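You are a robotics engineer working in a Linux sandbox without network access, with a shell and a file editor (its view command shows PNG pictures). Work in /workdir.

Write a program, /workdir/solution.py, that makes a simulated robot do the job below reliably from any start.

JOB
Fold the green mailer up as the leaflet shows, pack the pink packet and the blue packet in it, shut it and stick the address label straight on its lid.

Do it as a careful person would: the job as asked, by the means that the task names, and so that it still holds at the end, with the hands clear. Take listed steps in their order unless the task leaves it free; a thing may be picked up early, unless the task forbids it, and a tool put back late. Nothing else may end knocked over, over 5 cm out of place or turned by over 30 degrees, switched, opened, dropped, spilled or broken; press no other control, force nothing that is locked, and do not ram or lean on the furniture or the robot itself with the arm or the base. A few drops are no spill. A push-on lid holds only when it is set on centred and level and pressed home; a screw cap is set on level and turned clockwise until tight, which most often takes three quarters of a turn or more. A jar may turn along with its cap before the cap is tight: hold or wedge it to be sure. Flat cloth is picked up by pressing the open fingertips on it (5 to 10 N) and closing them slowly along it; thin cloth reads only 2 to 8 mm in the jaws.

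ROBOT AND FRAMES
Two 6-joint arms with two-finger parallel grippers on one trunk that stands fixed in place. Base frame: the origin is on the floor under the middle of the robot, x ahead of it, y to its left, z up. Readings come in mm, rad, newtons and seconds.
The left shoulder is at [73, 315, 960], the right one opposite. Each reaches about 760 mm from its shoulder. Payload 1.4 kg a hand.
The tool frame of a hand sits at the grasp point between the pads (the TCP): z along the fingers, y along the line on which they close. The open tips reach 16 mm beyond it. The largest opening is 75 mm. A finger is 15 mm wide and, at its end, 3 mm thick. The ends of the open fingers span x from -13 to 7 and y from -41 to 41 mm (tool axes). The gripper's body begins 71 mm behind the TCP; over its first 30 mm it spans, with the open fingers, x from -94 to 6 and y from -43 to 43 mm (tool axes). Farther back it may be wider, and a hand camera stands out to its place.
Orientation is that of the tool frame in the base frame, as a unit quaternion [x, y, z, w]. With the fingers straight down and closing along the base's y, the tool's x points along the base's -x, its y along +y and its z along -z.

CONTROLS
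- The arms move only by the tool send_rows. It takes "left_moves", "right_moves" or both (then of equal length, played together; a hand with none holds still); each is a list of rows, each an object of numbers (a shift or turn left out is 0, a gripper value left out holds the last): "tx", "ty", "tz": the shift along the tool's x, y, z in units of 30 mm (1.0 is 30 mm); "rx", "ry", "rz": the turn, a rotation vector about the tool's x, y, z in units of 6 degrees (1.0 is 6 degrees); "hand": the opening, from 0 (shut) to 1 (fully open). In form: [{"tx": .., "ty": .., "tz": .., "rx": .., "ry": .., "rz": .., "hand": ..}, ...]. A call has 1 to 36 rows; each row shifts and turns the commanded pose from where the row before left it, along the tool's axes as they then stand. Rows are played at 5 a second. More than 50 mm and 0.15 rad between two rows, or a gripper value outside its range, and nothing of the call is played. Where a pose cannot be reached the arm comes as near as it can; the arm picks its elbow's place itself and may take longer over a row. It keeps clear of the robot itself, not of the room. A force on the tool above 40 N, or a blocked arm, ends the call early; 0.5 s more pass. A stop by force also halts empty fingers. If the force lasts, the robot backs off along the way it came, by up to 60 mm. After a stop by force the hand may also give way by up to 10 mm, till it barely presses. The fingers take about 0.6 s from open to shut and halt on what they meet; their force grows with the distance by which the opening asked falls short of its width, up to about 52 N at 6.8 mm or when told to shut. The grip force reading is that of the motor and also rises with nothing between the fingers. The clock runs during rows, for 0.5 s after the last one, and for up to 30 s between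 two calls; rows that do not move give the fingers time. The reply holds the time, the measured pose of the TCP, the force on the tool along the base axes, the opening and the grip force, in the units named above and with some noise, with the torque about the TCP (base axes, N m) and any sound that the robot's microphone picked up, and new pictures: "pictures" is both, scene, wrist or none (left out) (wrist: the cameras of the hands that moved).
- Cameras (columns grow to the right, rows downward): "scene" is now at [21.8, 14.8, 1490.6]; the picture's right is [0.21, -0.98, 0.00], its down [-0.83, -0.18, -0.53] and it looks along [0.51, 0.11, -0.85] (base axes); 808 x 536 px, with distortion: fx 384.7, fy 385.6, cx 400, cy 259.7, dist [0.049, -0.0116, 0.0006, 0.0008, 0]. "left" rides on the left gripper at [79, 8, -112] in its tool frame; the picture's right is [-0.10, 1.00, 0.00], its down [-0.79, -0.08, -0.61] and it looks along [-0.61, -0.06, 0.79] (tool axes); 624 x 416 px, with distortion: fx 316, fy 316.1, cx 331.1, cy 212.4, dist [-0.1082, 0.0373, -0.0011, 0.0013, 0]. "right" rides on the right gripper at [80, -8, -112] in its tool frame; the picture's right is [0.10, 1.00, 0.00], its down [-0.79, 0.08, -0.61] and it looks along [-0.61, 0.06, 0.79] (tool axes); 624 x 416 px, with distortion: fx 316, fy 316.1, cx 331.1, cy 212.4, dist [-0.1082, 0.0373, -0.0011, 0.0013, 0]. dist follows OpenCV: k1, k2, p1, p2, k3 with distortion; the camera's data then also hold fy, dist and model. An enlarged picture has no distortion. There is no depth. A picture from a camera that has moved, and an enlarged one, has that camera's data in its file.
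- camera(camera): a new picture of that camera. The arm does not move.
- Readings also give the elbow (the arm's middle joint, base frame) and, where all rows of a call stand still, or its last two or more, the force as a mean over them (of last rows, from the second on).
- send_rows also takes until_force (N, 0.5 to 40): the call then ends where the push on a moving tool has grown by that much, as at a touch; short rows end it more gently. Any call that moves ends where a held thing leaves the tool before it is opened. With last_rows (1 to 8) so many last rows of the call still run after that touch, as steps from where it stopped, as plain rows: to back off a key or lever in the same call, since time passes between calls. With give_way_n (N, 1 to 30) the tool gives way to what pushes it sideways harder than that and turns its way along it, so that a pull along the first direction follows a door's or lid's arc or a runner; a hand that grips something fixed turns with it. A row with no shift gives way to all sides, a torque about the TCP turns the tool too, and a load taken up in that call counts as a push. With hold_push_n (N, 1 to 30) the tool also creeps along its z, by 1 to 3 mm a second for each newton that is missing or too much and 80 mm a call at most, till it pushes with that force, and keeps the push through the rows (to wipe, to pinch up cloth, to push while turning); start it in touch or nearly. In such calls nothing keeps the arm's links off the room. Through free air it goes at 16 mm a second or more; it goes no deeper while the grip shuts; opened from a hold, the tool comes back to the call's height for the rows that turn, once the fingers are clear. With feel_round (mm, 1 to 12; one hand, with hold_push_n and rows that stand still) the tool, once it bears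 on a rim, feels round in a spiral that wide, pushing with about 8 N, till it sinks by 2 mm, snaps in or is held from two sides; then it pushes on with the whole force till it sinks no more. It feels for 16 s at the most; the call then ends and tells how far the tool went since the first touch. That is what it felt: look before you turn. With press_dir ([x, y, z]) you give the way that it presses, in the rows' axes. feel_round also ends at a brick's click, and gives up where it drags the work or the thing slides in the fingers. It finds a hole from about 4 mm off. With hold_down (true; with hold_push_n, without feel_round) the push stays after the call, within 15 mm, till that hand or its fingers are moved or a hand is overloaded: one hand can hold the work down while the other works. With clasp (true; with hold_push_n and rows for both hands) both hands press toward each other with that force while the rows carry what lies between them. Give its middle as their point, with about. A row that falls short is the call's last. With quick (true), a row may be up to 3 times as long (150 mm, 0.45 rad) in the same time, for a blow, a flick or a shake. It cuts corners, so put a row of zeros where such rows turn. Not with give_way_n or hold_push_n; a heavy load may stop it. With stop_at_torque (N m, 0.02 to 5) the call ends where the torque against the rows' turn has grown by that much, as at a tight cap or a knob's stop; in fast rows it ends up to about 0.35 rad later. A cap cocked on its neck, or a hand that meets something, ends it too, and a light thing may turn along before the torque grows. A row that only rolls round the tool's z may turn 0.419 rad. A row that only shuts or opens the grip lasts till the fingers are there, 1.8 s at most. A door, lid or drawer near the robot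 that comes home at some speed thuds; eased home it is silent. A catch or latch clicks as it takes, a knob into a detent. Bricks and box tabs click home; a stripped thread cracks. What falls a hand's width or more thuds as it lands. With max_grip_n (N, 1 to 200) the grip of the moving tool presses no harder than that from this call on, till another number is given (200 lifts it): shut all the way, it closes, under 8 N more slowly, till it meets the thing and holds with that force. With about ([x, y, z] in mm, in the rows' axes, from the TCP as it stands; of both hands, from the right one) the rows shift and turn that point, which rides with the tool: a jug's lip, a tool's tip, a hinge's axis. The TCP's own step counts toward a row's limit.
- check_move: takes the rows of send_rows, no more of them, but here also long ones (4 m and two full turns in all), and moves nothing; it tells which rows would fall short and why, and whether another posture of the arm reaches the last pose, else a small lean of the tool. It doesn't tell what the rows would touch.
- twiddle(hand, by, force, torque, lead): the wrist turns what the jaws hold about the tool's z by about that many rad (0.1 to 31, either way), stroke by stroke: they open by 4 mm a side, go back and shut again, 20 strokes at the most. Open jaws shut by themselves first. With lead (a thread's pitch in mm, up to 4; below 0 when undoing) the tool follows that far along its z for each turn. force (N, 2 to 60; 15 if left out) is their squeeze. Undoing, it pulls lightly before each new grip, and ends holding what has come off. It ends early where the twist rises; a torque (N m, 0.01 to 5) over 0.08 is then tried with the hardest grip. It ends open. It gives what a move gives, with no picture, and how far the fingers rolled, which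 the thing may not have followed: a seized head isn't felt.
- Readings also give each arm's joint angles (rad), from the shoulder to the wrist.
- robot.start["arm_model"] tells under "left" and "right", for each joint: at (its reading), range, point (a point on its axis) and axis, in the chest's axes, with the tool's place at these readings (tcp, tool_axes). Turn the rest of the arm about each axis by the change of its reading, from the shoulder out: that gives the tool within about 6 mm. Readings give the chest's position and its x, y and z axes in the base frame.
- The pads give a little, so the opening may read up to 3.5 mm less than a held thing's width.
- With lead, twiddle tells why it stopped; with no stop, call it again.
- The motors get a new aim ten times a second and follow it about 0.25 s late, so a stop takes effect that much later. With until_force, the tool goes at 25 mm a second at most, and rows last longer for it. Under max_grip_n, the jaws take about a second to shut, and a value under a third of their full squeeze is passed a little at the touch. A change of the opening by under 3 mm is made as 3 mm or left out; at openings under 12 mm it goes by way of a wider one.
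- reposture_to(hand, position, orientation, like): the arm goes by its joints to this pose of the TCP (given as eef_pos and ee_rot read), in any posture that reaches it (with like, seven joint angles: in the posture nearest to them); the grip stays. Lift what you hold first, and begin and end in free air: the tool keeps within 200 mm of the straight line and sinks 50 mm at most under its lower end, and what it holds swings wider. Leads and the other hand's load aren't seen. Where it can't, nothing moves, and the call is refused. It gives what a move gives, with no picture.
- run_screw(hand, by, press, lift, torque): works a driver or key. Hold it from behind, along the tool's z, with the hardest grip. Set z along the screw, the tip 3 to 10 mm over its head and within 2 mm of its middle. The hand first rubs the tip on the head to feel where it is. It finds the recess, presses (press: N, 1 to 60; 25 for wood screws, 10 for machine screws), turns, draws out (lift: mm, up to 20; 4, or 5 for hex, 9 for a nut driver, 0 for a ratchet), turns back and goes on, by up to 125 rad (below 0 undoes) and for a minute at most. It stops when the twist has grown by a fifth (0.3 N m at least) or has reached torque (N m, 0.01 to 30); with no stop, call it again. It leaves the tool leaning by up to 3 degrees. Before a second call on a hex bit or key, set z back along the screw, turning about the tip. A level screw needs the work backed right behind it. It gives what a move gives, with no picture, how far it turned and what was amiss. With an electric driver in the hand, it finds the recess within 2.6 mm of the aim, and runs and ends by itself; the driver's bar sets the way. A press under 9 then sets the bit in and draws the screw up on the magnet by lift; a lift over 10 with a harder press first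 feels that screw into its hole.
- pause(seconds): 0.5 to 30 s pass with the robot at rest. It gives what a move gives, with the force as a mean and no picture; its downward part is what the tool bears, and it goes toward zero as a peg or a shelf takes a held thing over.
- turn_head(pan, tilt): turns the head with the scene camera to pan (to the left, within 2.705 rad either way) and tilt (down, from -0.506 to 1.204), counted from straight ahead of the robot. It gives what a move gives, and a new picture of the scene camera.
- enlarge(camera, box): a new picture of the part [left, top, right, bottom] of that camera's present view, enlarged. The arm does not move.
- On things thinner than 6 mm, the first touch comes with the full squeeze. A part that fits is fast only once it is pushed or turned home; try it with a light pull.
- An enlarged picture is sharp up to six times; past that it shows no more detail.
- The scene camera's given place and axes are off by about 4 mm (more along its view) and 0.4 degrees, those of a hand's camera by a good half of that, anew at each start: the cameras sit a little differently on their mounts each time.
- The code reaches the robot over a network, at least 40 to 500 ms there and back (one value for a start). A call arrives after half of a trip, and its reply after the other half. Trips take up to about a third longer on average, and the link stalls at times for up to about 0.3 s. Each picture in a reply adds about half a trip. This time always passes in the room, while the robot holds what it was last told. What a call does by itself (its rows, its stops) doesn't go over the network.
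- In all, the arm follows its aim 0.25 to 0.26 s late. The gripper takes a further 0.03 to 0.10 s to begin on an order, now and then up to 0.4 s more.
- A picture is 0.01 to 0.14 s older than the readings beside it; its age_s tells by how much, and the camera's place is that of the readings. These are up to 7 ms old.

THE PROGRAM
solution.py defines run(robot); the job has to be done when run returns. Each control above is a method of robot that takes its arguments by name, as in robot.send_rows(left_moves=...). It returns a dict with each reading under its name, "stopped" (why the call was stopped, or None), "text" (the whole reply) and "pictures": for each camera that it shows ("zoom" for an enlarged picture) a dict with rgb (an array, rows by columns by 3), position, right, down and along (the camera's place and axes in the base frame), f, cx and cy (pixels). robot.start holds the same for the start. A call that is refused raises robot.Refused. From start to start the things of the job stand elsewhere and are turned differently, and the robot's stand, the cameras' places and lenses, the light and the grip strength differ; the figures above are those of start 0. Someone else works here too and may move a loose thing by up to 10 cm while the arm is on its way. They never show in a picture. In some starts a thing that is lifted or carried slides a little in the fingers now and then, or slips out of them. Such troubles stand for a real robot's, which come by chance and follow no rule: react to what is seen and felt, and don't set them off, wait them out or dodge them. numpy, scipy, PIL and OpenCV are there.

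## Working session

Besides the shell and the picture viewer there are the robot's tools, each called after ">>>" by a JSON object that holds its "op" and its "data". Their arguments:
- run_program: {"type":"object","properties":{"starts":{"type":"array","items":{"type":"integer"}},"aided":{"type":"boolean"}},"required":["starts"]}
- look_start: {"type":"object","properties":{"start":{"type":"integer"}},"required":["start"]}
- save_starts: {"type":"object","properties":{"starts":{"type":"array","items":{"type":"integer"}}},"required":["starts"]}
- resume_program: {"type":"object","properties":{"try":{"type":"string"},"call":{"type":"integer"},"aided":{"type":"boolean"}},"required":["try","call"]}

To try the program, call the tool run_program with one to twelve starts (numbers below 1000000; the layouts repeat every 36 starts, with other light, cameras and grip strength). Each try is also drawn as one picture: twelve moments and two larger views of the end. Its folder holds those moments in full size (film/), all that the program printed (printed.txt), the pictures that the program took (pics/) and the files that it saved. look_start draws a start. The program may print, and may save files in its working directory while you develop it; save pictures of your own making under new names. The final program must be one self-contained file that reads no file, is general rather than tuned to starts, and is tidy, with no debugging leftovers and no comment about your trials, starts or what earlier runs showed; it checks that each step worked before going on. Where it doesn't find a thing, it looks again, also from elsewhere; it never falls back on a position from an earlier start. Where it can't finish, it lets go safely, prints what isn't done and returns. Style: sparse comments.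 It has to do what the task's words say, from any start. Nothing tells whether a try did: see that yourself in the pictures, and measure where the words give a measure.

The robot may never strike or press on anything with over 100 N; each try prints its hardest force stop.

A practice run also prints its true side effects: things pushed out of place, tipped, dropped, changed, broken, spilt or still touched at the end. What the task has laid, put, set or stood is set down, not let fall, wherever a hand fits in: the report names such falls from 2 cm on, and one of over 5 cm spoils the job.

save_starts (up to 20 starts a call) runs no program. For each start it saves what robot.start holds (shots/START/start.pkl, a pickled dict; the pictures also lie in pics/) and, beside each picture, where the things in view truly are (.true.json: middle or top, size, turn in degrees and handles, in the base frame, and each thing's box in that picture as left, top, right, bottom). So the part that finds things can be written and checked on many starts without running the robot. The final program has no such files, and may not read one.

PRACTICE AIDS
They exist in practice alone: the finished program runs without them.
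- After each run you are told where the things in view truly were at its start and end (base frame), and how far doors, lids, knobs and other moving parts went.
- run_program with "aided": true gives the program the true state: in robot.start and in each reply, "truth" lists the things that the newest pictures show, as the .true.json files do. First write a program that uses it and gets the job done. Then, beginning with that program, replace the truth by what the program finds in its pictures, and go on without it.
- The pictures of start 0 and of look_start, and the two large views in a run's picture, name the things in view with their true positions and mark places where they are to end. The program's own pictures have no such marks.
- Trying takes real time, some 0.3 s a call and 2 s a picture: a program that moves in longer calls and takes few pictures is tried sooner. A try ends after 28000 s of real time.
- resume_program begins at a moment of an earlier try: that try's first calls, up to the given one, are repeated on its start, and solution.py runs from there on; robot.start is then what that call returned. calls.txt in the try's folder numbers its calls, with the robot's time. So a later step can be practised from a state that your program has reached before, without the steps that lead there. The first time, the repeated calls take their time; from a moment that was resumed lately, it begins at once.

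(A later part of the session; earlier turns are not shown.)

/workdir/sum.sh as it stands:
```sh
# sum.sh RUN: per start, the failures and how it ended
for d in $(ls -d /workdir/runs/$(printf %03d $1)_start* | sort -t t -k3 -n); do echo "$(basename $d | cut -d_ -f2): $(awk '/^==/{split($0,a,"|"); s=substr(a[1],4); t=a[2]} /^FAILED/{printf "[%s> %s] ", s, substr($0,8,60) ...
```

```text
truly, parts that move: green mailer right outer wall turns from 90 (shut) to 0 (open) degrees: 0 at the start, 0 to 90.4 on the way, 89.6 at the end; green mailer right wall top turns from 90 (shut) to 0 (open) degrees: 0 at the start, -0.2 to 92.2 on the way, 90.6 at the end; green mailer left back ear turns from 90 (shut) to 0 (open) degrees: 0 at the start, -76.5 to 144.9 on the way, 89.5 at the end; green mailer left inner wall turns from 90 (shut) to 0 (open) degrees: -0 at the start, -0 to 108.5 on the way, 89.6 at the end; green mailer left wall top turns from 90 (shut) to 0 (open) degrees: -0 at the start, -0.1 to 98.3 on the way, 89.8 at the end; green mailer right inner wall turns from 90 (shut) to 0 (open) degrees: 0 at the start, 0 to 103 on the way, 88.8 at the end; green mailer right back ear turns from 90 (shut) to 0 (open) degrees: 0 at the start, -46.7 to 133.8 on the way, 89.5 at the end; green mailer left outer wall turns from 90 (shut) to 0 (open) degrees: 0 at the start, -0.1 to 90.4 on the way, 89.6 at the end

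start 54: the program ran to its end; ended at 2336 s after 1052 calls; force stops 0; side effects: none; picture: runs/092_start54/film.png
truly, at the start (base frame, mm): green mailer middle [437.0, 10.0, 742.0], turned 1.0 degrees; pink packet middle [276.0, 454.0, 749.0], turned 28.0 degrees; green mailer inside top [437.0, 14.0, 743.0], turned 1.0 degrees; blue packet middle [403.0, 393.0, 749.0], turned 63.0 degrees; address label middle [455.0, -195.0, 815.0], turned -95.0 degrees; green mailer left lid wing middle [334.0, 189.0, 742.0], turned to -0.0 degrees (shut 90.0, open 0.0); green mailer tuck flap middle [433.0, 275.0, 741.0], turned to 0.0 degrees (shut 90.0, open 0.0); green mailer lid middle [434.0, 190.0, 742.0], turned to -0.0 degrees (shut 90.0, open 0.0); teal swab middle [481.0, -401.0, 755.0], turned 6.0 degrees; green mailer left back ear middle [324.0, 98.0, 742.0], turned to -0.0 degrees (shut 90.0, open 0.0); teal swab middle [483.0, -426.0, 755.0], turned 6.0 degrees; oil stained swab middle [486.0, -450.0, 755.0], turned 6.0 degrees; teal swab middle [488.0, -475.0, 755.0], turned 6.0 degrees; swab rest middle [488.0, -475.0, 747.0], turned -84.0 degrees; teal swab middle [491.0, -500.0, 755.0], turned 6.0 degrees; green mailer back wall middle [435.0, 101.0, 742.0], turned to -0.0 degrees (shut 90.0, open 0.0)
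truly, at the end (base frame, mm): green mailer middle [381.0, -23.0, 741.0], turned -76.0 degrees; pink packet middle [395.0, -58.0, 752.0], turned 13.0 degrees; blue packet middle [374.0, 5.0, 752.0], turned 13.0 degrees; address label middle [383.0, -42.0, 804.0], turned -78.0 degrees; teal swab middle [481.0, -401.0, 755.0], turned 6.0 degrees; teal swab middle [483.0, -426.0, 755.0], turned 6.0 degrees; oil stained swab middle [486.0, -450.0, 755.0], turned 6.0 degrees; teal swab middle [488.0, -475.0, 755.0], turned 6.0 degrees; teal swab middle [491.0, -500.0, 755.0], turned 6.0 degrees; swab rest middle [488.0, -475.0, 747.0], turned -84.0 degrees; teal swab middle [493.0, -525.0, 755.0], turned 6.0 degrees; teal swab middle [495.0, -550.0, 755.0], turned 6.0 degrees; label feeder middle [492.0, -199.0, 777.0], turned -95.0 degrees; mailer leaflet middle [640.0, 457.0, 873.0], turned -85.0 degrees; green mailer right wall top middle [402.0, -106.0, 805.0], turned to 89.7 degrees (shut 90.0, open 0.0); green mailer right outer wall middle [402.0, -109.0, 773.0], turned to 89.6 degrees (shut 90.0, open 0.0)
truly, parts that move: green mailer left lid wing turns from 90 (shut) to 0 (open) degrees: -0 at the start, -0.7 to 172 on the way, 103.2 at the end; green mailer tuck flap turns from 90 (shut) to 0 (open) degrees: 0 at the start, 0 to 115.2 on the way, 88.4 at the end; green mailer lid turns from 90 (shut) to 0 (open) degrees: -0 at the start, -49.2 to 91.2 on the way, 91.2 at the end; green mailer left back ear turns from 90 (shut) to 0 (open) degrees: -0 at the start, -69.7 to 142 on the way, 89.5 at the end; green mailer back wall turns from 90 (shut) to 0 (open) degrees: -0 at the start, -0 to 159.8 on the way, 91.1 at the end; green mailer left front ear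 turns from 90 (shut) to 0 (open) degrees: -0 at the start, -69.8 to 144.2 on the way, 89.5 at the end; travel case clasp turns from 0 (shut) to 80 (open) degrees: 70 at the start, 70 to 70 on the way, 70 at the end; green mailer left outer wall turns from 90 (shut) to 0 (open) degrees: -0 at the start, -0.1 to 90.4 on the way, 89.6 at the end

start 56: the program ran to its end; ended at 658 s after 336 calls; force stops 0; side effects: none; picture: runs/092_start56/film.png
truly, at the start (base frame, mm): green mailer middle [292.0, 103.0, 742.0], turned -93.0 degrees; pink packet middle [502.0, 311.0, 749.0], turned -19.0 degrees; green mailer inside top [296.0, 103.0, 743.0], turned -93.0 degrees; blue packet middle [245.0, 272.0, 752.0], turned -2.0 degrees; address label middle [327.0, -263.0, 815.0], turned -113.0 degrees; green mailer right wall top middle [284.0, -51.0, 741.0], turned to 0.0 degrees (shut 90.0, open 0.0); green mailer left inner wall middle [302.0, 292.0, 741.0], turned to 0.0 degrees (shut 90.0, open 0.0); green mailer right outer wall middle [286.0, -16.0, 741.0], turned to -0.0 degrees (shut 90.0, open 0.0); green mailer left wall top middle [300.0, 258.0, 741.0], turned to 0.0 degrees (shut 90.0, open 0.0); green mailer right inner wall middle [282.0, -86.0, 741.0], turned to 0.0 degrees (shut 90.0, open 0.0); green mailer left outer wall middle [299.0, 223.0, 741.0], turned to -0.0 degrees (shut 90.0, open 0.0); green mailer right front ear middle [197.0, -3.0, 741.0], turned to -0.0 degrees (shut 90.0, open 0.0); green mailer left front ear middle [209.0, 219.0, 741.0], turned to -0.0 degrees (shut 90.0, open 0.0); green mailer right back ear middle [375.0, -12.0, 742.0], turned to -0.0 degrees (shut 90.0, open 0.0); green mailer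 left back ear middle [387.0, 210.0, 742.0], turned to 0.0 degrees (shut 90.0, open 0.0); green mailer front wall middle [202.0, 108.0, 741.0], turned to -0.0 degrees (shut 90.0, open 0.0)
truly, at the end (base frame, mm): green mailer middle [377.0, 30.0, 744.0], turned -79.0 degrees; pink packet middle [491.0, 439.0, 749.0], turned 2.0 degrees; green mailer inside top [381.0, 31.0, 745.0], turned -79.0 degrees; address label middle [327.0, -263.0, 815.0], turned -113.0 degrees; label feeder middle [361.0, -277.0, 777.0], turned -113.0 degrees; teal swab middle [462.0, -447.0, 755.0], turned 2.0 degrees; teal swab middle [463.0, -472.0, 755.0], turned 2.0 degrees; oil stained swab middle [464.0, -497.0, 755.0], turned 2.0 degrees; teal swab middle [464.0, -522.0, 755.0], turned 2.0 degrees; teal swab middle [465.0, -547.0, 755.0], turned 2.0 degrees; swab rest middle [464.0, -522.0, 747.0], turned -88.0 degrees; green mailer left inner wall middle [342.0, 216.0, 745.0], turned to 0.1 degrees (shut 90.0, open 0.0); teal swab middle [466.0, -572.0, 755.0], turned 2.0 degrees; teal swab middle [466.0, -597.0, 755.0], turned 2.0 degrees; green mailer left wall top middle [349.0, 182.0, 745.0], turned to 0.0 degrees (shut 90.0, open 0.0); green mailer left front ear middle [283.0, 119.0, 777.0], turned to -40.7 degrees (shut 90.0, open 0.0)
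truly, parts that move: green mailer right wall top turns from 90 (shut) to 0 (open) degrees: 0 at the start, -0.2 to 1.2 on the way, 1.2 at the end; green mailer left inner wall turns from 90 (shut) to 0 (open) degrees: 0 at the start, 0 to 0.1 on the way, 0.1 at the end; green mailer right outer wall turns from 90 (shut) to 0 (open) degrees: -0 at the start, -0 to 1 on the way, 0.6 at the end; green mailer left wall top turns from 90 (shut) to 0 (open) degrees: 0 at the start, 0 to 0 on the way, 0 at the end; green mailer right inner wall turns from 90 (shut) to 0 (open) degrees: 0 at the start, 0 to 1.3 on the way, 1.2 at the end; green mailer left outer wall turns from 90 (shut) to 0 (open) degrees: -0 at the start, -0 to 3.4 on the way, 0.5 at the end; green mailer right front ear turns from 90 (shut) to 0 (open) degrees: -0 at the start, -71.8 to -0 on the way, -40.7 at the end; green mailer left front ear turns from 90 (shut) to 0 (open) degrees: -0 at the start, -71.8 to -0 on the way, -40.7 at the end

start 69: the program ran to its end; ended at 1740 s after 828 calls; force stops 2, the hardest at 43 N; side effects: none; picture: runs/092_start69/film.png
truly, at the start (base frame, mm): green mailer middle [397.0, 99.0, 742.0], turned -124.0 degrees; pink packet middle [346.0, 318.0, 749.0], turned 11.0 degrees; green mailer inside top [400.0, 96.0, 743.0], turned -124.0 degrees; blue packet middle [521.0, 385.0, 749.0], turned -151.0 degrees; address label middle [403.0, -238.0, 815.0], turned -99.0 degrees; green mailer right inner wall middle [291.0, -58.0, 742.0], turned to -0.0 degrees (shut 90.0, open 0.0); green mailer right wall top middle [310.0, -30.0, 742.0], turned to -0.0 degrees (shut 90.0, open 0.0); green mailer right outer wall middle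 [330.0, -1.0, 742.0], turned to 0.0 degrees (shut 90.0, open 0.0); green mailer left front ear middle [386.0, 241.0, 742.0], turned to -0.0 degrees (shut 90.0, open 0.0); green mailer front wall middle [322.0, 149.0, 742.0], turned to -0.0 degrees (shut 90.0, open 0.0); green mailer right front ear middle [261.0, 56.0, 742.0], turned to -0.0 degrees (shut 90.0, open 0.0); green mailer right back ear middle [409.0, -44.0, 742.0], turned to -0.0 degrees (shut 90.0, open 0.0); green mailer left outer wall middle [464.0, 198.0, 742.0], turned to 0.0 degrees (shut 90.0, open 0.0); green mailer left wall top middle [484.0, 227.0, 742.0], turned to -0.0 degrees (shut 90.0, open 0.0); green mailer left inner wall middle [503.0, 255.0, 742.0], turned to -0.0 degrees (shut 90.0, open 0.0); green mailer right lid wing middle [490.0, -86.0, 742.0], turned to -0.0 degrees (shut 90.0, open 0.0)
truly, at the end (base frame, mm): green mailer middle [376.0, 2.0, 741.0], turned -75.0 degrees; pink packet middle [388.0, -26.0, 752.0], turned 12.0 degrees; blue packet middle [372.0, 34.0, 752.0], turned -167.0 degrees; address label middle [385.0, -14.0, 804.0], turned -76.0 degrees; teal swab middle [469.0, -462.0, 755.0], turned -2.0 degrees; teal swab middle [468.0, -487.0, 755.0], turned -2.0 degrees; label feeder middle [440.0, -244.0, 777.0], turned -99.0 degrees; oil stained swab middle [467.0, -512.0, 755.0], turned -2.0 degrees; teal swab middle [466.0, -537.0, 755.0], turned -2.0 degrees; swab rest middle [466.0, -537.0, 747.0], turned -92.0 degrees; teal swab middle [465.0, -562.0, 755.0], turned -2.0 degrees; teal swab middle [464.0, -587.0, 755.0], turned -2.0 degrees; teal swab middle [463.0, -612.0, 755.0], turned -2.0 degrees; green mailer left wall top middle [355.0, 85.0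, 805.0], turned to 89.6 degrees (shut 90.0, open 0.0); green mailer right wall top middle [398.0, -80.0, 804.0], turned to 90.7 degrees (shut 90.0, open 0.0); green mailer left outer wall middle [354.0, 88.0, 773.0], turned to 89.6 degrees (shut 90.0, open 0.0)
truly, parts that move: green mailer right inner wall turns from 90 (shut) to 0 (open) degrees: -0 at the start, -0 to 111.9 on the way, 88.7 at the end; green mailer right wall top turns from 90 (shut) to 0 (open) degrees: -0 at the start, -0.1 to 98.6 on the way, 90.7 at the end; green mailer right outer wall turns from 90 (shut) to 0 (open) degrees: 0 at the start, 0 to 90.4 on the way, 89.6 at the end; green mailer left front ear turns from 90 (shut) to 0 (open) degrees: -0 at the start, -68.8 to 140.4 on the way, 89.5 at the end; green mailer front wall turns from 90 (shut) to 0 (open) degrees: -0 at the start, -0 to 158.1 on the way, 89.4 at the end; green mailer right front ear turns from 90 (shut) to 0 (open) degrees: -0 at the start, -68.8 to 143.7 on the way, 89.5 at the end; green mailer right back ear turns from 90 (shut) to 0 (open) degrees: -0 at the start, -43.1 to 138.9 on the way, 89.5 at the end; green mailer left outer wall turns from 90 (shut) to 0 (open) degrees: 0 at the start, -0.1 to 90.4 on the way, 89.6 at the end

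start 67: the program ran to its end; ended at 1820 s after 804 calls; force stops 0; side effects: none; picture: runs/092_start67/film.png
truly, at the start (base frame, mm): green mailer middle [408.0, 77.0, 741.0], turned -127.0 degrees; pink packet middle [470.0, 357.0, 749.0], turned 62.0 degrees; green mailer inside top [411.0, 75.0, 743.0], turned -127.0 degrees; blue packet middle [572.0, 190.0, 752.0], turned -88.0 degrees; address label middle [466.0, -357.0, 815.0], turned -72.0 degrees; green mailer left front ear middle [404.0, 220.0, 742.0], turned to -0.0 degrees (shut 90.0, open 0.0); green mailer front wall middle [336.0, 131.0, 742.0], turned to -0.0 degrees (shut 90.0, open 0.0); green mailer left outer wall middle [480.0, 173.0, 741.0], turned to -0.0 degrees (shut 90.0, open 0.0); green mailer left wall top middle [501.0, 201.0, 741.0], turned to 0.0 degrees (shut 90.0, open 0.0); green mailer left inner wall middle [522.0, 229.0, 741.0], turned to 0.0 degrees (shut 90.0, open 0.0); green mailer right inner wall middle [295.0, -74.0, 741.0], turned to 0.0 degrees (shut 90.0, open 0.0); green mailer right wall top middle [315.0, -47.0, 741.0], turned to 0.0 degrees (shut 90.0, open 0.0); green mailer right outer wall middle [336.0, -19.0, 741.0], turned to 0.0 degrees (shut 90.0, open 0.0); green mailer right front ear middle [270.0, 42.0, 742.0], turned to -0.0 degrees (shut 90.0, open 0.0); green mailer left back ear middle [546.0, 113.0, 741.0], turned to 0.0 degrees (shut 90.0, open 0.0); green mailer back wall middle [481.0, 23.0, 741.0], turned to 0.0 degrees (shut 90.0, open 0.0)
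truly, at the end (base frame, mm): green mailer middle [422.0, -16.0, 741.0], turned -77.0 degrees; pink packet middle [439.0, -50.0, 752.0], turned 13.0 degrees; blue packet middle [419.0, 11.0, 752.0], turned 11.0 degrees; address label middle [425.0, -29.0, 804.0], turned -77.0 degrees; label feeder middle [501.0, -346.0, 777.0], turned -72.0 degrees; teal swab middle [468.0, -504.0, 755.0], turned -6.0 degrees; teal swab middle [465.0, -529.0, 755.0], turned -6.0 degrees; oil stained swab middle [462.0, -554.0, 755.0], turned -6.0 degrees; teal swab middle [460.0, -579.0, 755.0], turned -6.0 degrees; swab rest middle [460.0, -579.0, 747.0], turned -96.0 degrees; teal swab middle [457.0, -604.0, 755.0], turned -6.0 degrees; teal swab middle [454.0, -629.0, 755.0], turned -6.0 degrees; teal swab middle [451.0, -653.0, 755.0], turned -6.0 degrees; green mailer right wall top middle [442.0, -99.0, 804.0], turned to 91.7 degrees (shut 90.0, open 0.0); green mailer left wall top middle [403.0, 67.0, 805.0], turned to 90.3 degrees (shut 90.0, open 0.0)
truly, parts that move: green mailer left front ear turns from 90 (shut) to 0 (open) degrees: -0 at the start, -72.9 to 141.9 on the way, 89.5 at the end; green mailer front wall turns from 90 (shut) to 0 (open) degrees: -0 at the start, -0 to 159.4 on the way, 89.3 at the end; green mailer left outer wall turns from 90 (shut) to 0 (open) degrees: -0 at the start, -0 to 90.4 on the way, 89.6 at the end; green mailer left wall top turns from 90 (shut) to 0 (open) degrees: 0 at the start, 0 to 99.8 on the way, 90.3 at the end; green mailer left inner wall turns from 90 (shut) to 0 (open) degrees: 0 at the start, 0 to 106.1 on the way, 89.1 at the end; green mailer right inner wall turns from 90 (shut) to 0 (open) degrees: 0 at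 the start, 0 to 108.9 on the way, 87.7 at the end; green mailer right wall top turns from 90 (shut) to 0 (open) degrees: 0 at the start, -0.1 to 97.8 on the way, 91.7 at the end; green mailer right outer wall turns from 90 (shut) to 0 (open) degrees: 0 at the start, 0 to 90.4 on the way, 89.6 at the end

start 40: the program ran to its end; ended at 1637 s after 810 calls; force stops 0; side effects: none; picture: runs/092_start40/film.png
truly, at the start (base frame, mm): green mailer middle [508.0, -123.0, 742.0], turned 8.0 degrees; pink packet middle [577.0, 227.0, 749.0], turned -63.0 degrees; green mailer inside top [507.0, -119.0, 743.0], turned 8.0 degrees; blue packet middle [428.0, 245.0, 749.0], turned -33.0 degrees; address label middle [441.0, -462.0, 815.0], turned -72.0 degrees; green mailer left inner wall middle [320.0, -149.0, 742.0], turned to -0.0 degrees (shut 90.0, open 0.0); green mailer left front ear middle [410.0, -227.0, 742.0], turned to -0.0 degrees (shut 90.0, open 0.0); green mailer left wall top middle [354.0, -145.0, 742.0], turned to -0.0 degrees (shut 90.0, open 0.0); green mailer left lid wing middle [383.0, 41.0, 742.0], turned to -0.0 degrees (shut 90.0, open 0.0); green mailer left outer wall middle [389.0, -140.0, 742.0], turned to -0.0 degrees (shut 90.0, open 0.0); green mailer tuck flap middle [471.0, 139.0, 741.0], turned to 0.0 degrees (shut 90.0, open 0.0); green mailer left back ear middle [385.0, -50.0, 742.0], turned to -0.0 degrees (shut 90.0, open 0.0); green mailer lid middle [483.0, 55.0, 742.0], turned to -0.0 degrees (shut 90.0, open 0.0); green mailer front wall middle [520.0, -213.0, 742.0], turned to -0.0 degrees (shut 90.0, open 0.0); green mailer back wall middle [495.0, -33.0, 742.0], turned to -0.0 degrees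 (shut 90.0, open 0.0); label feeder middle [476.0, -450.0, 777.0], turned -72.0 degrees
truly, at the end (base frame, mm): green mailer middle [372.0, -192.0, 741.0], turned -84.0 degrees; pink packet middle [380.0, -230.0, 752.0], turned 5.0 degrees; blue packet middle [371.0, -166.0, 752.0], turned 5.0 degrees; address label middle [374.0, -205.0, 804.0], turned -85.0 degrees; green mailer right wall top middle [381.0, -277.0, 804.0], turned to 90.9 degrees (shut 90.0, open 0.0); green mailer right outer wall middle [381.0, -281.0, 773.0], turned to 89.6 degrees (shut 90.0, open 0.0); green mailer right lid wing middle [381.0, -267.0, 779.0], turned to 94.1 degrees (shut 90.0, open 0.0); green mailer right inner wall middle [380.0, -273.0, 773.0], turned to 88.5 degrees (shut 90.0, open 0.0); label feeder middle [476.0, -450.0, 777.0], turned -72.0 degrees; green mailer lid middle [373.0, -192.0, 802.0], turned to 91.5 degrees (shut 90.0, open 0.0); green mailer front wall middle [313.0, -198.0, 773.0], turned to 89.4 degrees (shut 90.0, open 0.0); green mailer tuck flap middle [316.0, -198.0, 772.0], turned to 88.1 degrees (shut 90.0, open 0.0); green mailer back wall middle [430.0, -186.0, 773.0], turned to 90.9 degrees (shut 90.0, open 0.0); teal swab middle [442.0, -638.0, 755.0], turned -6.0 degrees; green mailer left wall top middle [363.0, -108.0, 805.0], turned to 90.4 degrees (shut 90.0, open 0.0); teal swab middle [439.0, -662.0, 755.0], turned -6.0 degrees
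truly, parts that move: green mailer left inner wall turns from 90 (shut) to 0 (open) degrees: -0 at the start, -0 to 105.8 on the way, 89 at the end; green mailer left front ear turns from 90 (shut) to 0 (open) degrees: -0 at the start, -71.6 to 141.7 on the way, 89.5 at the end; green mailer left wall top turns from 90 (shut) to 0 (open) degrees: -0 at the start, -0.2 to 98.5 on the way, 90.4 at the end; green mailer left lid wing turns from 90 (shut) to 0 (open) degrees: -0 at the start, -0.9 to 172 on the way, 103.2 at the end; green mailer left outer wall turns from 90 (shut) to 0 (open) degrees: -0 at the start, -0.1 to 90.4 on the way, 89.6 at the end; green mailer tuck flap turns from 90 (shut) to 0 (open) degrees: 0 at the start, 0 to 115.2 on the way, 88.1 at the end; green mailer left back ear turns from 90 (shut) to 0 (open) degrees: -0 at the start, -77 to 139.4 on the way, 89.5 at the end; green mailer lid turns from 90 (shut) to 0 (open) degrees: -0 at the start, -52.1 to 91.5 on the way, 91.5 at the end

start 43: the program ran to its end; ended at 1503 s after 768 calls; force stops 0; side effects: none; picture: runs/092_start43/film.png
truly, at the start (base frame, mm): green mailer middle [484.0, -113.0, 742.0], turned -120.0 degrees; pink packet middle [351.0, 186.0, 749.0], turned 98.0 degrees; green mailer inside top [488.0, -115.0, 743.0], turned -120.0 degrees; blue packet middle [498.0, 286.0, 749.0], turned -90.0 degrees; address label middle [427.0, -411.0, 815.0], turned -98.0 degrees; green mailer left front ear middle [463.0, 28.0, 742.0], turned to -0.0 degrees (shut 90.0, open 0.0); green mailer front wall middle [406.0, -68.0, 742.0], turned to -0.0 degrees (shut 90.0, open 0.0); green mailer right front ear middle [351.0, -164.0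, 742.0], turned to -0.0 degrees (shut 90.0, open 0.0); green mailer right wall top middle [406.0, -247.0, 742.0], turned to -0.0 degrees (shut 90.0, open 0.0); green mailer right outer wall middle [424.0, -217.0, 742.0], turned to -0.0 degrees (shut 90.0, open 0.0); green mailer right inner wall middle [389.0, -276.0, 742.0], turned to -0.0 degrees (shut 90.0, open 0.0); green mailer left outer wall middle [545.0, -9.0, 742.0], turned to -0.0 degrees (shut 90.0, open 0.0); green mailer left wall top middle [562.0, 21.0, 742.0], turned to -0.0 degrees (shut 90.0, open 0.0); green mailer left inner wall middle [580.0, 50.0, 742.0], turned to -0.0 degrees (shut 90.0, open 0.0); green mailer right back ear middle [506.0, -254.0, 742.0], turned to -0.0 degrees (shut 90.0, open 0.0); green mailer left back ear middle [617.0, -62.0, 742.0], turned to -0.0 degrees (shut 90.0, open 0.0)
truly, at the end (base frame, mm): green mailer middle [395.0, -195.0, 741.0], turned -76.0 degrees; pink packet middle [408.0, -228.0, 752.0], turned -166.0 degrees; blue packet middle [392.0, -167.0, 752.0], turned 12.0 degrees; address label middle [398.0, -212.0, 804.0], turned -76.0 degrees; green mailer right wall top middle [415.0, -277.0, 805.0], turned to 90.1 degrees (shut 90.0, open 0.0); label feeder middle [464.0, -416.0, 777.0], turned -98.0 degrees; green mailer right lid wing middle [414.0, -268.0, 779.0], turned to 93.7 degrees (shut 90.0, open 0.0); green mailer right outer wall middle [416.0, -281.0, 773.0], turned to 89.6 degrees (shut 90.0, open 0.0); green mailer right inner wall middle [414.0, -274.0, 774.0], turned to 89.3 degrees (shut 90.0, open 0.0); green mailer lid middle [395.0, -195.0, 802.0], turned to 91.3 degrees (shut 90.0, open 0.0); green mailer front wall middle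 [337.0, -209.0, 773.0], turned to 89.4 degrees (shut 90.0, open 0.0); green mailer tuck flap middle [340.0, -208.0, 772.0], turned to 88.3 degrees (shut 90.0, open 0.0); green mailer back wall middle [451.0, -181.0, 773.0], turned to 91.0 degrees (shut 90.0, open 0.0); green mailer left wall top middle [374.0, -112.0, 804.0], turned to 90.7 degrees (shut 90.0, open 0.0); green mailer left lid wing middle [378.0, -125.0, 779.0], turned to 103.2 degrees (shut 90.0, open 0.0); green mailer left front ear middle [342.0, -120.0, 772.0], turned to 89.5 degrees (shut 90.0, open 0.0)
truly, parts that move: green mailer left front ear turns from 90 (shut) to 0 (open) degrees: -0 at the start, -70 to 144.3 on the way, 89.5 at the end; green mailer front wall turns from 90 (shut) to 0 (open) degrees: -0 at the start, -0 to 158.5 on the way, 89.4 at the end; green mailer right front ear turns from 90 (shut) to 0 (open) degrees: -0 at the start, -70 to 141 on the way, 89.5 at the end; green mailer right wall top turns from 90 (shut) to 0 (open) degrees: -0 at the start, -0.1 to 98 on the way, 90.1 at the end; green mailer right outer wall turns from 90 (shut) to 0 (open) degrees: -0 at the start, -0 to 90.4 on the way, 89.6 at the end; green mailer right inner wall turns from 90 (shut) to 0 (open) degrees: -0 at the start, -0 to 110.4 on the way, 89.3 at the end; green mailer left outer wall turns from 90 (shut) to 0 (open) degrees: -0 at the start, -0 to 90.4 on the way, 89.6 at the end; green mailer left wall top turns from 90 (shut) to 0 (open) degrees: -0 at the start, -0 to 98.8 on the way, 90.7 at the end

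start 44: the program ran to its end; ended at 1523 s after 778 calls; force stops 0; side effects: none; picture: runs/092_start44/film.png
truly, at the start (base frame, mm): green mailer middle [350.0, -8.0, 741.0], turned -91.0 degrees; pink packet middle [356.0, 340.0, 749.0], turned 138.0 degrees; green mailer inside top [354.0, -8.0, 743.0], turned -91.0 degrees; blue packet middle [517.0, 209.0, 749.0], turned -39.0 degrees; address label middle [591.0, -331.0, 815.0], turned -93.0 degrees; green mailer right outer wall middle [349.0, -128.0, 741.0], turned to -0.0 degrees (shut 90.0, open 0.0); green mailer left inner wall middle [352.0, 181.0, 741.0], turned to 0.0 degrees (shut 90.0, open 0.0); green mailer right front ear middle [260.0, -119.0, 741.0], turned to -0.0 degrees (shut 90.0, open 0.0); green mailer right wall top middle [348.0, -163.0, 741.0], turned to 0.0 degrees (shut 90.0, open 0.0); green mailer left wall top middle [351.0, 147.0, 741.0], turned to 0.0 degrees (shut 90.0, open 0.0); green mailer right inner wall middle [348.0, -197.0, 741.0], turned to 0.0 degrees (shut 90.0, open 0.0); green mailer left outer wall middle [351.0, 112.0, 741.0], turned to -0.0 degrees (shut 90.0, open 0.0); green mailer front wall middle [260.0, -7.0, 741.0], turned to 0.0 degrees (shut 90.0, open 0.0); green mailer right back ear middle [438.0, -120.0, 741.0], turned to 0.0 degrees (shut 90.0, open 0.0); green mailer left back ear middle [440.0, 102.0, 741.0], turned to 0.0 degrees (shut 90.0, open 0.0); green mailer left front ear middle [262.0, 104.0, 741.0], turned to -0.0 degrees (shut 90.0, open 0.0)
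truly, at the end (base frame, mm): green mailer middle [371.0, -191.0, 741.0], turned -84.0 degrees; pink packet middle [375.0, -231.0, 752.0], turned 4.0 degrees; blue packet middle [368.0, -166.0, 752.0], turned 4.0 degrees; address label middle [371.0, -208.0, 804.0], turned -84.0 degrees; green mailer right wall top middle [379.0, -275.0, 804.0], turned to 91.6 degrees (shut 90.0, open 0.0); green mailer right outer wall middle [380.0, -279.0, 773.0], turned to 89.6 degrees (shut 90.0, open 0.0); green mailer right lid wing middle [379.0, -266.0, 779.0], turned to 93.8 degrees (shut 90.0, open 0.0); green mailer right inner wall middle [379.0, -272.0, 773.0], turned to 87.7 degrees (shut 90.0, open 0.0); green mailer lid middle [371.0, -191.0, 802.0], turned to 91.4 degrees (shut 90.0, open 0.0); green mailer front wall middle [312.0, -196.0, 773.0], turned to 89.4 degrees (shut 90.0, open 0.0); green mailer tuck flap middle [315.0, -196.0, 772.0], turned to 88.2 degrees (shut 90.0, open 0.0); teal swab middle [512.0, -537.0, 755.0], turned 5.0 degrees; green mailer back wall middle [429.0, -185.0, 773.0], turned to 90.9 degrees (shut 90.0, open 0.0); teal swab middle [515.0, -562.0, 755.0], turned 5.0 degrees; green mailer left wall top middle [362.0, -106.0, 804.0], turned to 90.5 degrees (shut 90.0, open 0.0); oil stained swab middle [517.0, -587.0, 755.0], turned 5.0 degrees
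truly, parts that move: green mailer right outer wall turns from 90 (shut) to 0 (open) degrees: -0 at the start, -0 to 90.4 on the way, 89.6 at the end; green mailer left inner wall turns from 90 (shut) to 0 (open) degrees: 0 at the start, 0 to 107.5 on the way, 88.9 at the end; green mailer right front ear turns from 90 (shut) to 0 (open) degrees: -0 at the start, -70.9 to 144.7 on the way, 89.5 at the end; green mailer right wall top turns from 90 (shut) to 0 (open) degrees: 0 at the start, -0.1 to 99.2 on the way, 91.6 at the end; green mailer left wall top turns from 90 (shut) to 0 (open) degrees: 0 at the start, -0.1 to 99.2 on the way, 90.5 at the end; green mailer right inner wall turns from 90 (shut) to 0 (open) degrees: 0 at the start, 0 to 103.3 on the way, 87.7 at the end; green mailer left outer wall turns from 90 (shut) to 0 (open) degrees: -0 at the start, -0 to 90.4 on the way, 89.6 at the end; green mailer front wall turns from 90 (shut) to 0 (open) degrees: 0 at the start, 0 to 158.8 on the way, 89.4 at the end

start 48: the program ran to its end; ended at 1542 s after 804 calls; force stops 0; side effects: none; picture: runs/092_start48/film.png
truly, at the start (base frame, mm): green mailer middle [393.0, -107.0, 741.0], turned -57.0 degrees; pink packet middle [340.0, 386.0, 749.0], turned 166.0 degrees; green mailer inside top [396.0, -105.0, 743.0], turned -57.0 degrees; blue packet middle [467.0, 262.0, 749.0], turned -14.0 degrees; address label middle [540.0, -362.0, 815.0], turned -64.0 degrees; green mailer front wall middle [317.0, -156.0, 741.0], turned to 0.0 degrees (shut 90.0, open 0.0); green mailer left front ear middle [257.0, -62.0, 741.0], turned to -0.0 degrees (shut 90.0, open 0.0); green mailer left outer wall middle [327.0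, -6.0, 741.0], turned to -0.0 degrees (shut 90.0, open 0.0); green mailer left wall top middle [308.0, 23.0, 741.0], turned to 0.0 degrees (shut 90.0, open 0.0); green mailer left inner wall middle [289.0, 52.0, 741.0], turned to 0.0 degrees (shut 90.0, open 0.0); green mailer right front ear middle [379.0, -249.0, 741.0], turned to -0.0 degrees (shut 90.0, open 0.0); green mailer back wall middle [469.0, -57.0, 741.0], turned to -0.0 degrees (shut 90.0, open 0.0); green mailer left back ear middle [406.0, 35.0, 741.0], turned to 0.0 degrees (shut 90.0, open 0.0); green mailer right outer wall middle [458.0, -207.0, 741.0], turned to -0.0 degrees (shut 90.0, open 0.0); green mailer right wall top middle [477.0, -236.0, 741.0], turned to 0.0 degrees (shut 90.0, open 0.0); green mailer right back ear middle [528.0, -151.0, 741.0], turned to 0.0 degrees (shut 90.0, open 0.0)
truly, at the end (base frame, mm): green mailer middle [369.0, -201.0, 741.0], turned -80.0 degrees; pink packet middle [383.0, -236.0, 752.0], turned -171.0 degrees; green mailer inside top [373.0, -200.0, 743.0], turned -80.0 degrees; blue packet middle [369.0, -171.0, 752.0], turned 9.0 degrees; address label middle [372.0, -216.0, 804.0], turned -81.0 degrees; green mailer right wall top middle [384.0, -285.0, 805.0], turned to 88.7 degrees (shut 90.0, open 0.0); green mailer right outer wall middle [384.0, -288.0, 773.0], turned to 89.6 degrees (shut 90.0, open 0.0); green mailer right lid wing middle [383.0, -275.0, 779.0], turned to 93.4 degrees (shut 90.0, open 0.0); green mailer right inner wall middle [383.0, -281.0, 774.0], turned to 90.7 degrees (shut 90.0, open 0.0); green mailer lid middle [370.0, -200.0, 802.0], turned to 91.4 degrees (shut 90.0, open 0.0); green mailer front wall middle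 [311.0, -210.0, 773.0], turned to 89.4 degrees (shut 90.0, open 0.0); green mailer tuck flap middle [314.0, -210.0, 772.0], turned to 88.2 degrees (shut 90.0, open 0.0); teal swab middle [438.0, -551.0, 755.0], turned -1.0 degrees; teal swab middle [437.0, -576.0, 755.0], turned -1.0 degrees; oil stained swab middle [436.0, -601.0, 755.0], turned -1.0 degrees; teal swab middle [436.0, -626.0, 755.0], turned -1.0 degrees
truly, parts that move: green mailer front wall turns from 90 (shut) to 0 (open) degrees: 0 at the start, 0 to 159.5 on the way, 89.4 at the end; green mailer left front ear turns from 90 (shut) to 0 (open) degrees: -0 at the start, -73.2 to 140.9 on the way, 89.5 at the end; green mailer left outer wall turns from 90 (shut) to 0 (open) degrees: -0 at the start, -0.8 to 90.4 on the way, 89.6 at the end; green mailer left wall top turns from 90 (shut) to 0 (open) degrees: 0 at the start, -0.2 to 98.7 on the way, 86.2 at the end; green mailer left inner wall turns from 90 (shut) to 0 (open) degrees: 0 at the start, 0 to 108.7 on the way, 93.1 at the end; green mailer right front ear turns from 90 (shut) to 0 (open) degrees: -0 at the start, -73.2 to 148.1 on the way, 89.5 at the end; green mailer back wall turns from 90 (shut) to 0 (open) degrees: -0 at the start, -0 to 161.5 on the way, 90.9 at the end; green mailer left back ear turns from 90 (shut) to 0 (open) degrees: 0 at the start, -75.5 to 139 on the way, 89.5 at the end

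start 50: the program ran to its end; ended at 1767 s after 866 calls; force stops 0; side effects: none; picture: runs/092_start50/film.png
truly, at the start (base frame, mm): green mailer middle [402.0, -167.0, 741.0], turned -131.0 degrees; pink packet middle [444.0, 182.0, 749.0], turned -141.0 degrees; green mailer inside top [405.0, -170.0, 743.0], turned -131.0 degrees; blue packet middle [542.0, 79.0, 749.0], turned -20.0 degrees; address label middle [424.0, -445.0, 815.0], turned -135.0 degrees; green mailer right outer wall middle [323.0, -258.0, 741.0], turned to -0.0 degrees (shut 90.0, open 0.0); green mailer right wall top middle [300.0, -284.0, 741.0], turned to 0.0 degrees (shut 90.0, open 0.0); green mailer right back ear middle [396.0, -310.0, 741.0], turned to 0.0 degrees (shut 90.0, open 0.0); green mailer right inner wall middle [278.0, -310.0, 741.0], turned to 0.0 degrees (shut 90.0, open 0.0); green mailer right front ear middle [261.0, -192.0, 741.0], turned to -0.0 degrees (shut 90.0, open 0.0); green mailer back wall middle [470.0, -227.0, 741.0], turned to -0.0 degrees (shut 90.0, open 0.0); green mailer front wall middle [334.0, -108.0, 741.0], turned to 0.0 degrees (shut 90.0, open 0.0); green mailer right lid wing middle [472.0, -361.0, 741.0], turned to 0.0 degrees (shut 90.0, open 0.0); green mailer left front ear middle [407.0, -25.0, 741.0], turned to -0.0 degrees (shut 90.0, open 0.0); green mailer lid middle [537.0, -285.0, 741.0], turned to -0.0 degrees (shut 90.0, open 0.0); label feeder middle [450.0, -471.0, 777.0], turned -135.0 degrees
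truly, at the end (base frame, mm): green mailer middle [372.0, -190.0, 741.0], turned -76.0 degrees; address label middle [372.0, -205.0, 804.0], turned -76.0 degrees; green mailer right wall top middle [392.0, -273.0, 805.0], turned to 90.3 degrees (shut 90.0, open 0.0); label feeder middle [450.0, -471.0, 777.0], turned -135.0 degrees; green mailer right outer wall middle [393.0, -276.0, 773.0], turned to 89.6 degrees (shut 90.0, open 0.0); green mailer right lid wing middle [391.0, -263.0, 779.0], turned to 94.7 degrees (shut 90.0, open 0.0); green mailer right inner wall middle [391.0, -269.0, 773.0], turned to 89.0 degrees (shut 90.0, open 0.0); green mailer lid middle [373.0, -190.0, 802.0], turned to 91.4 degrees (shut 90.0, open 0.0); green mailer front wall middle [315.0, -204.0, 773.0], turned to 89.4 degrees (shut 90.0, open 0.0); green mailer tuck flap middle [318.0, -203.0, 772.0], turned to 88.2 degrees (shut 90.0, open 0.0); teal swab middle [420.0, -631.0, 755.0], turned -6.0 degrees; green mailer back wall middle [429.0, -176.0, 773.0], turned to 90.9 degrees (shut 90.0, open 0.0); teal swab middle [417.0, -655.0, 755.0], turned -6.0 degrees; green mailer left wall top middle [352.0, -107.0, 805.0], turned to 90.2 degrees (shut 90.0, open 0.0); green mailer left lid wing middle [356.0, -120.0, 779.0], turned to 103.2 degrees (shut 90.0, open 0.0); green mailer left front ear middle [320.0, -115.0, 772.0], turned to 89.5 degrees (shut 90.0, open 0.0)
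truly, parts that move: green mailer right outer wall turns from 90 (shut) to 0 (open) degrees: -0 at the start, -0 to 90.4 on the way, 89.6 at the end; green mailer right wall top turns from 90 (shut) to 0 (open) degrees: 0 at the start, -0.1 to 98.1 on the way, 90.3 at the end; green mailer right back ear turns from 90 (shut) to 0 (open) degrees: 0 at the start, -43.6 to 137.4 on the way, 89.5 at the end; green mailer right inner wall turns from 90 (shut) to 0 (open) degrees: 0 at the start, 0 to 109.1 on the way, 89 at the end; green mailer right front ear turns from 90 (shut) to 0 (open) degrees: -0 at the start, -71.7 to 146.9 on the way, 89.5 at the end; green mailer back wall turns from 90 (shut) to 0 (open) degrees: -0 at the start, -0 to 161.8 on the way, 90.9 at the end; green mailer front wall turns from 90 (shut) to 0 (open) degrees: 0 at the start, -0.1 to 159 on the way, 89.4 at the end; green mailer right lid wing turns from 90 (shut) to 0 (open) degrees: 0 at the start, 0 to 172 on the way, 94.7 at the end
```

```bash
cd /workdir && sh sum.sh 92 | cut -c1-600; grep -h "^  label \[" runs/092_start*/log.txt
```

```text
start40: [16 pack the blue packet > the blue packet is not in the fingers] DONE t 1633.0 real 2450 cpu 88 @26 rub the label down  call 800 t 1592.3 real 2399 cpu 88
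start43: DONE t 1500.0 real 2290 cpu 82 @24 rub the label down  call 758 t 1457.3 real 2239 cpu 81
start44: [7 fold the right back ear > there is no room to fold an ear] DONE t 1519.5 real 2344 cpu 98 @25 rub the label down  call 767 t 1477.0 real 2290 cpu 98
start48: [14 pack the pink packet > the pink packet was moved] DONE t 1538.7 real 2370 cpu 97 @25 rub the label down  call 793 t 1494.2 real 2315 cpu 96
start49: [5 fold the left back ear > the card does not follow the hand] DONE t 1604.9 real 2429 cpu 93 @25 rub the label down  call 794 t 1559.4 real 2372 cpu 93
start50: DONE t 1763.6 real 2646 cpu 124 @25 rub the label down  call 856 t 1725.1 real 2599 cpu 123
start54: [1 lay the blank out > the blank does not slide into place] [16 pack the pink packet > there is no room to carry the pink packet] DONE t 2332.8 real 3279 cpu 172 @27 rub the label down  call 1043 t 2298.9 real 3231 cpu 172
start56: [5 raise the back wall > the left hand did not get hold of the card] [6 raise the back wall > the right hand did not get hold of the card] [7 raise the back wall > the right hand did not get hold of the card] [8 raise the back wall > the right hand did not get hold of the card] [9 raise the back wall > the right hand did not get hold of the card] GAVE UP five tries to raise the back wal @9 raise the back wall  call 321 t 624.0 real 823 cpu 55
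start67: [15 pack the pink packet > the pink packet is not in the fingers] DONE t 1815.5 real 2641 cpu 89 @26 rub the label down  call 795 t 1779.7 real 2599 cpu 88
start69: [3 lift the front wall > a hand was stopped] [5 raise the front wall > a hand was stopped] DONE t 1736.0 real 2578 cpu 100 @27 rub the label down  call 819 t 1702.7 real 2537 cpu 100
start75: DONE t 1565.1 real 2389 cpu 68 @24 rub the label down  call 810 t 1529.0 real 2344 cpu 67
start119: [14 pack the pink packet > the pink packet was moved] DONE t 1529.8 real 2387 cpu 125 @25 rub the label down  call 759 t 1497.7 real 2346 cpu 125
  label [-3.  1. -0.] 0.0
  label [-6. -1. -0.] -1.0
  label [-2. -1.  0.] 0.0
  label [-2. -1. -0.] -0.0
  label [-3. -1. -0.] -0.0
  label [ 1. -0. -0.] -0.0
  label [-4. -4.  0.] -0.0
  label [-1. -3. -0.] -2.0
  label [-6. -0. -0.] -1.0
  label [-2.  5. -0.] -1.0
  label [-0. -3.  0.] -0.0
```

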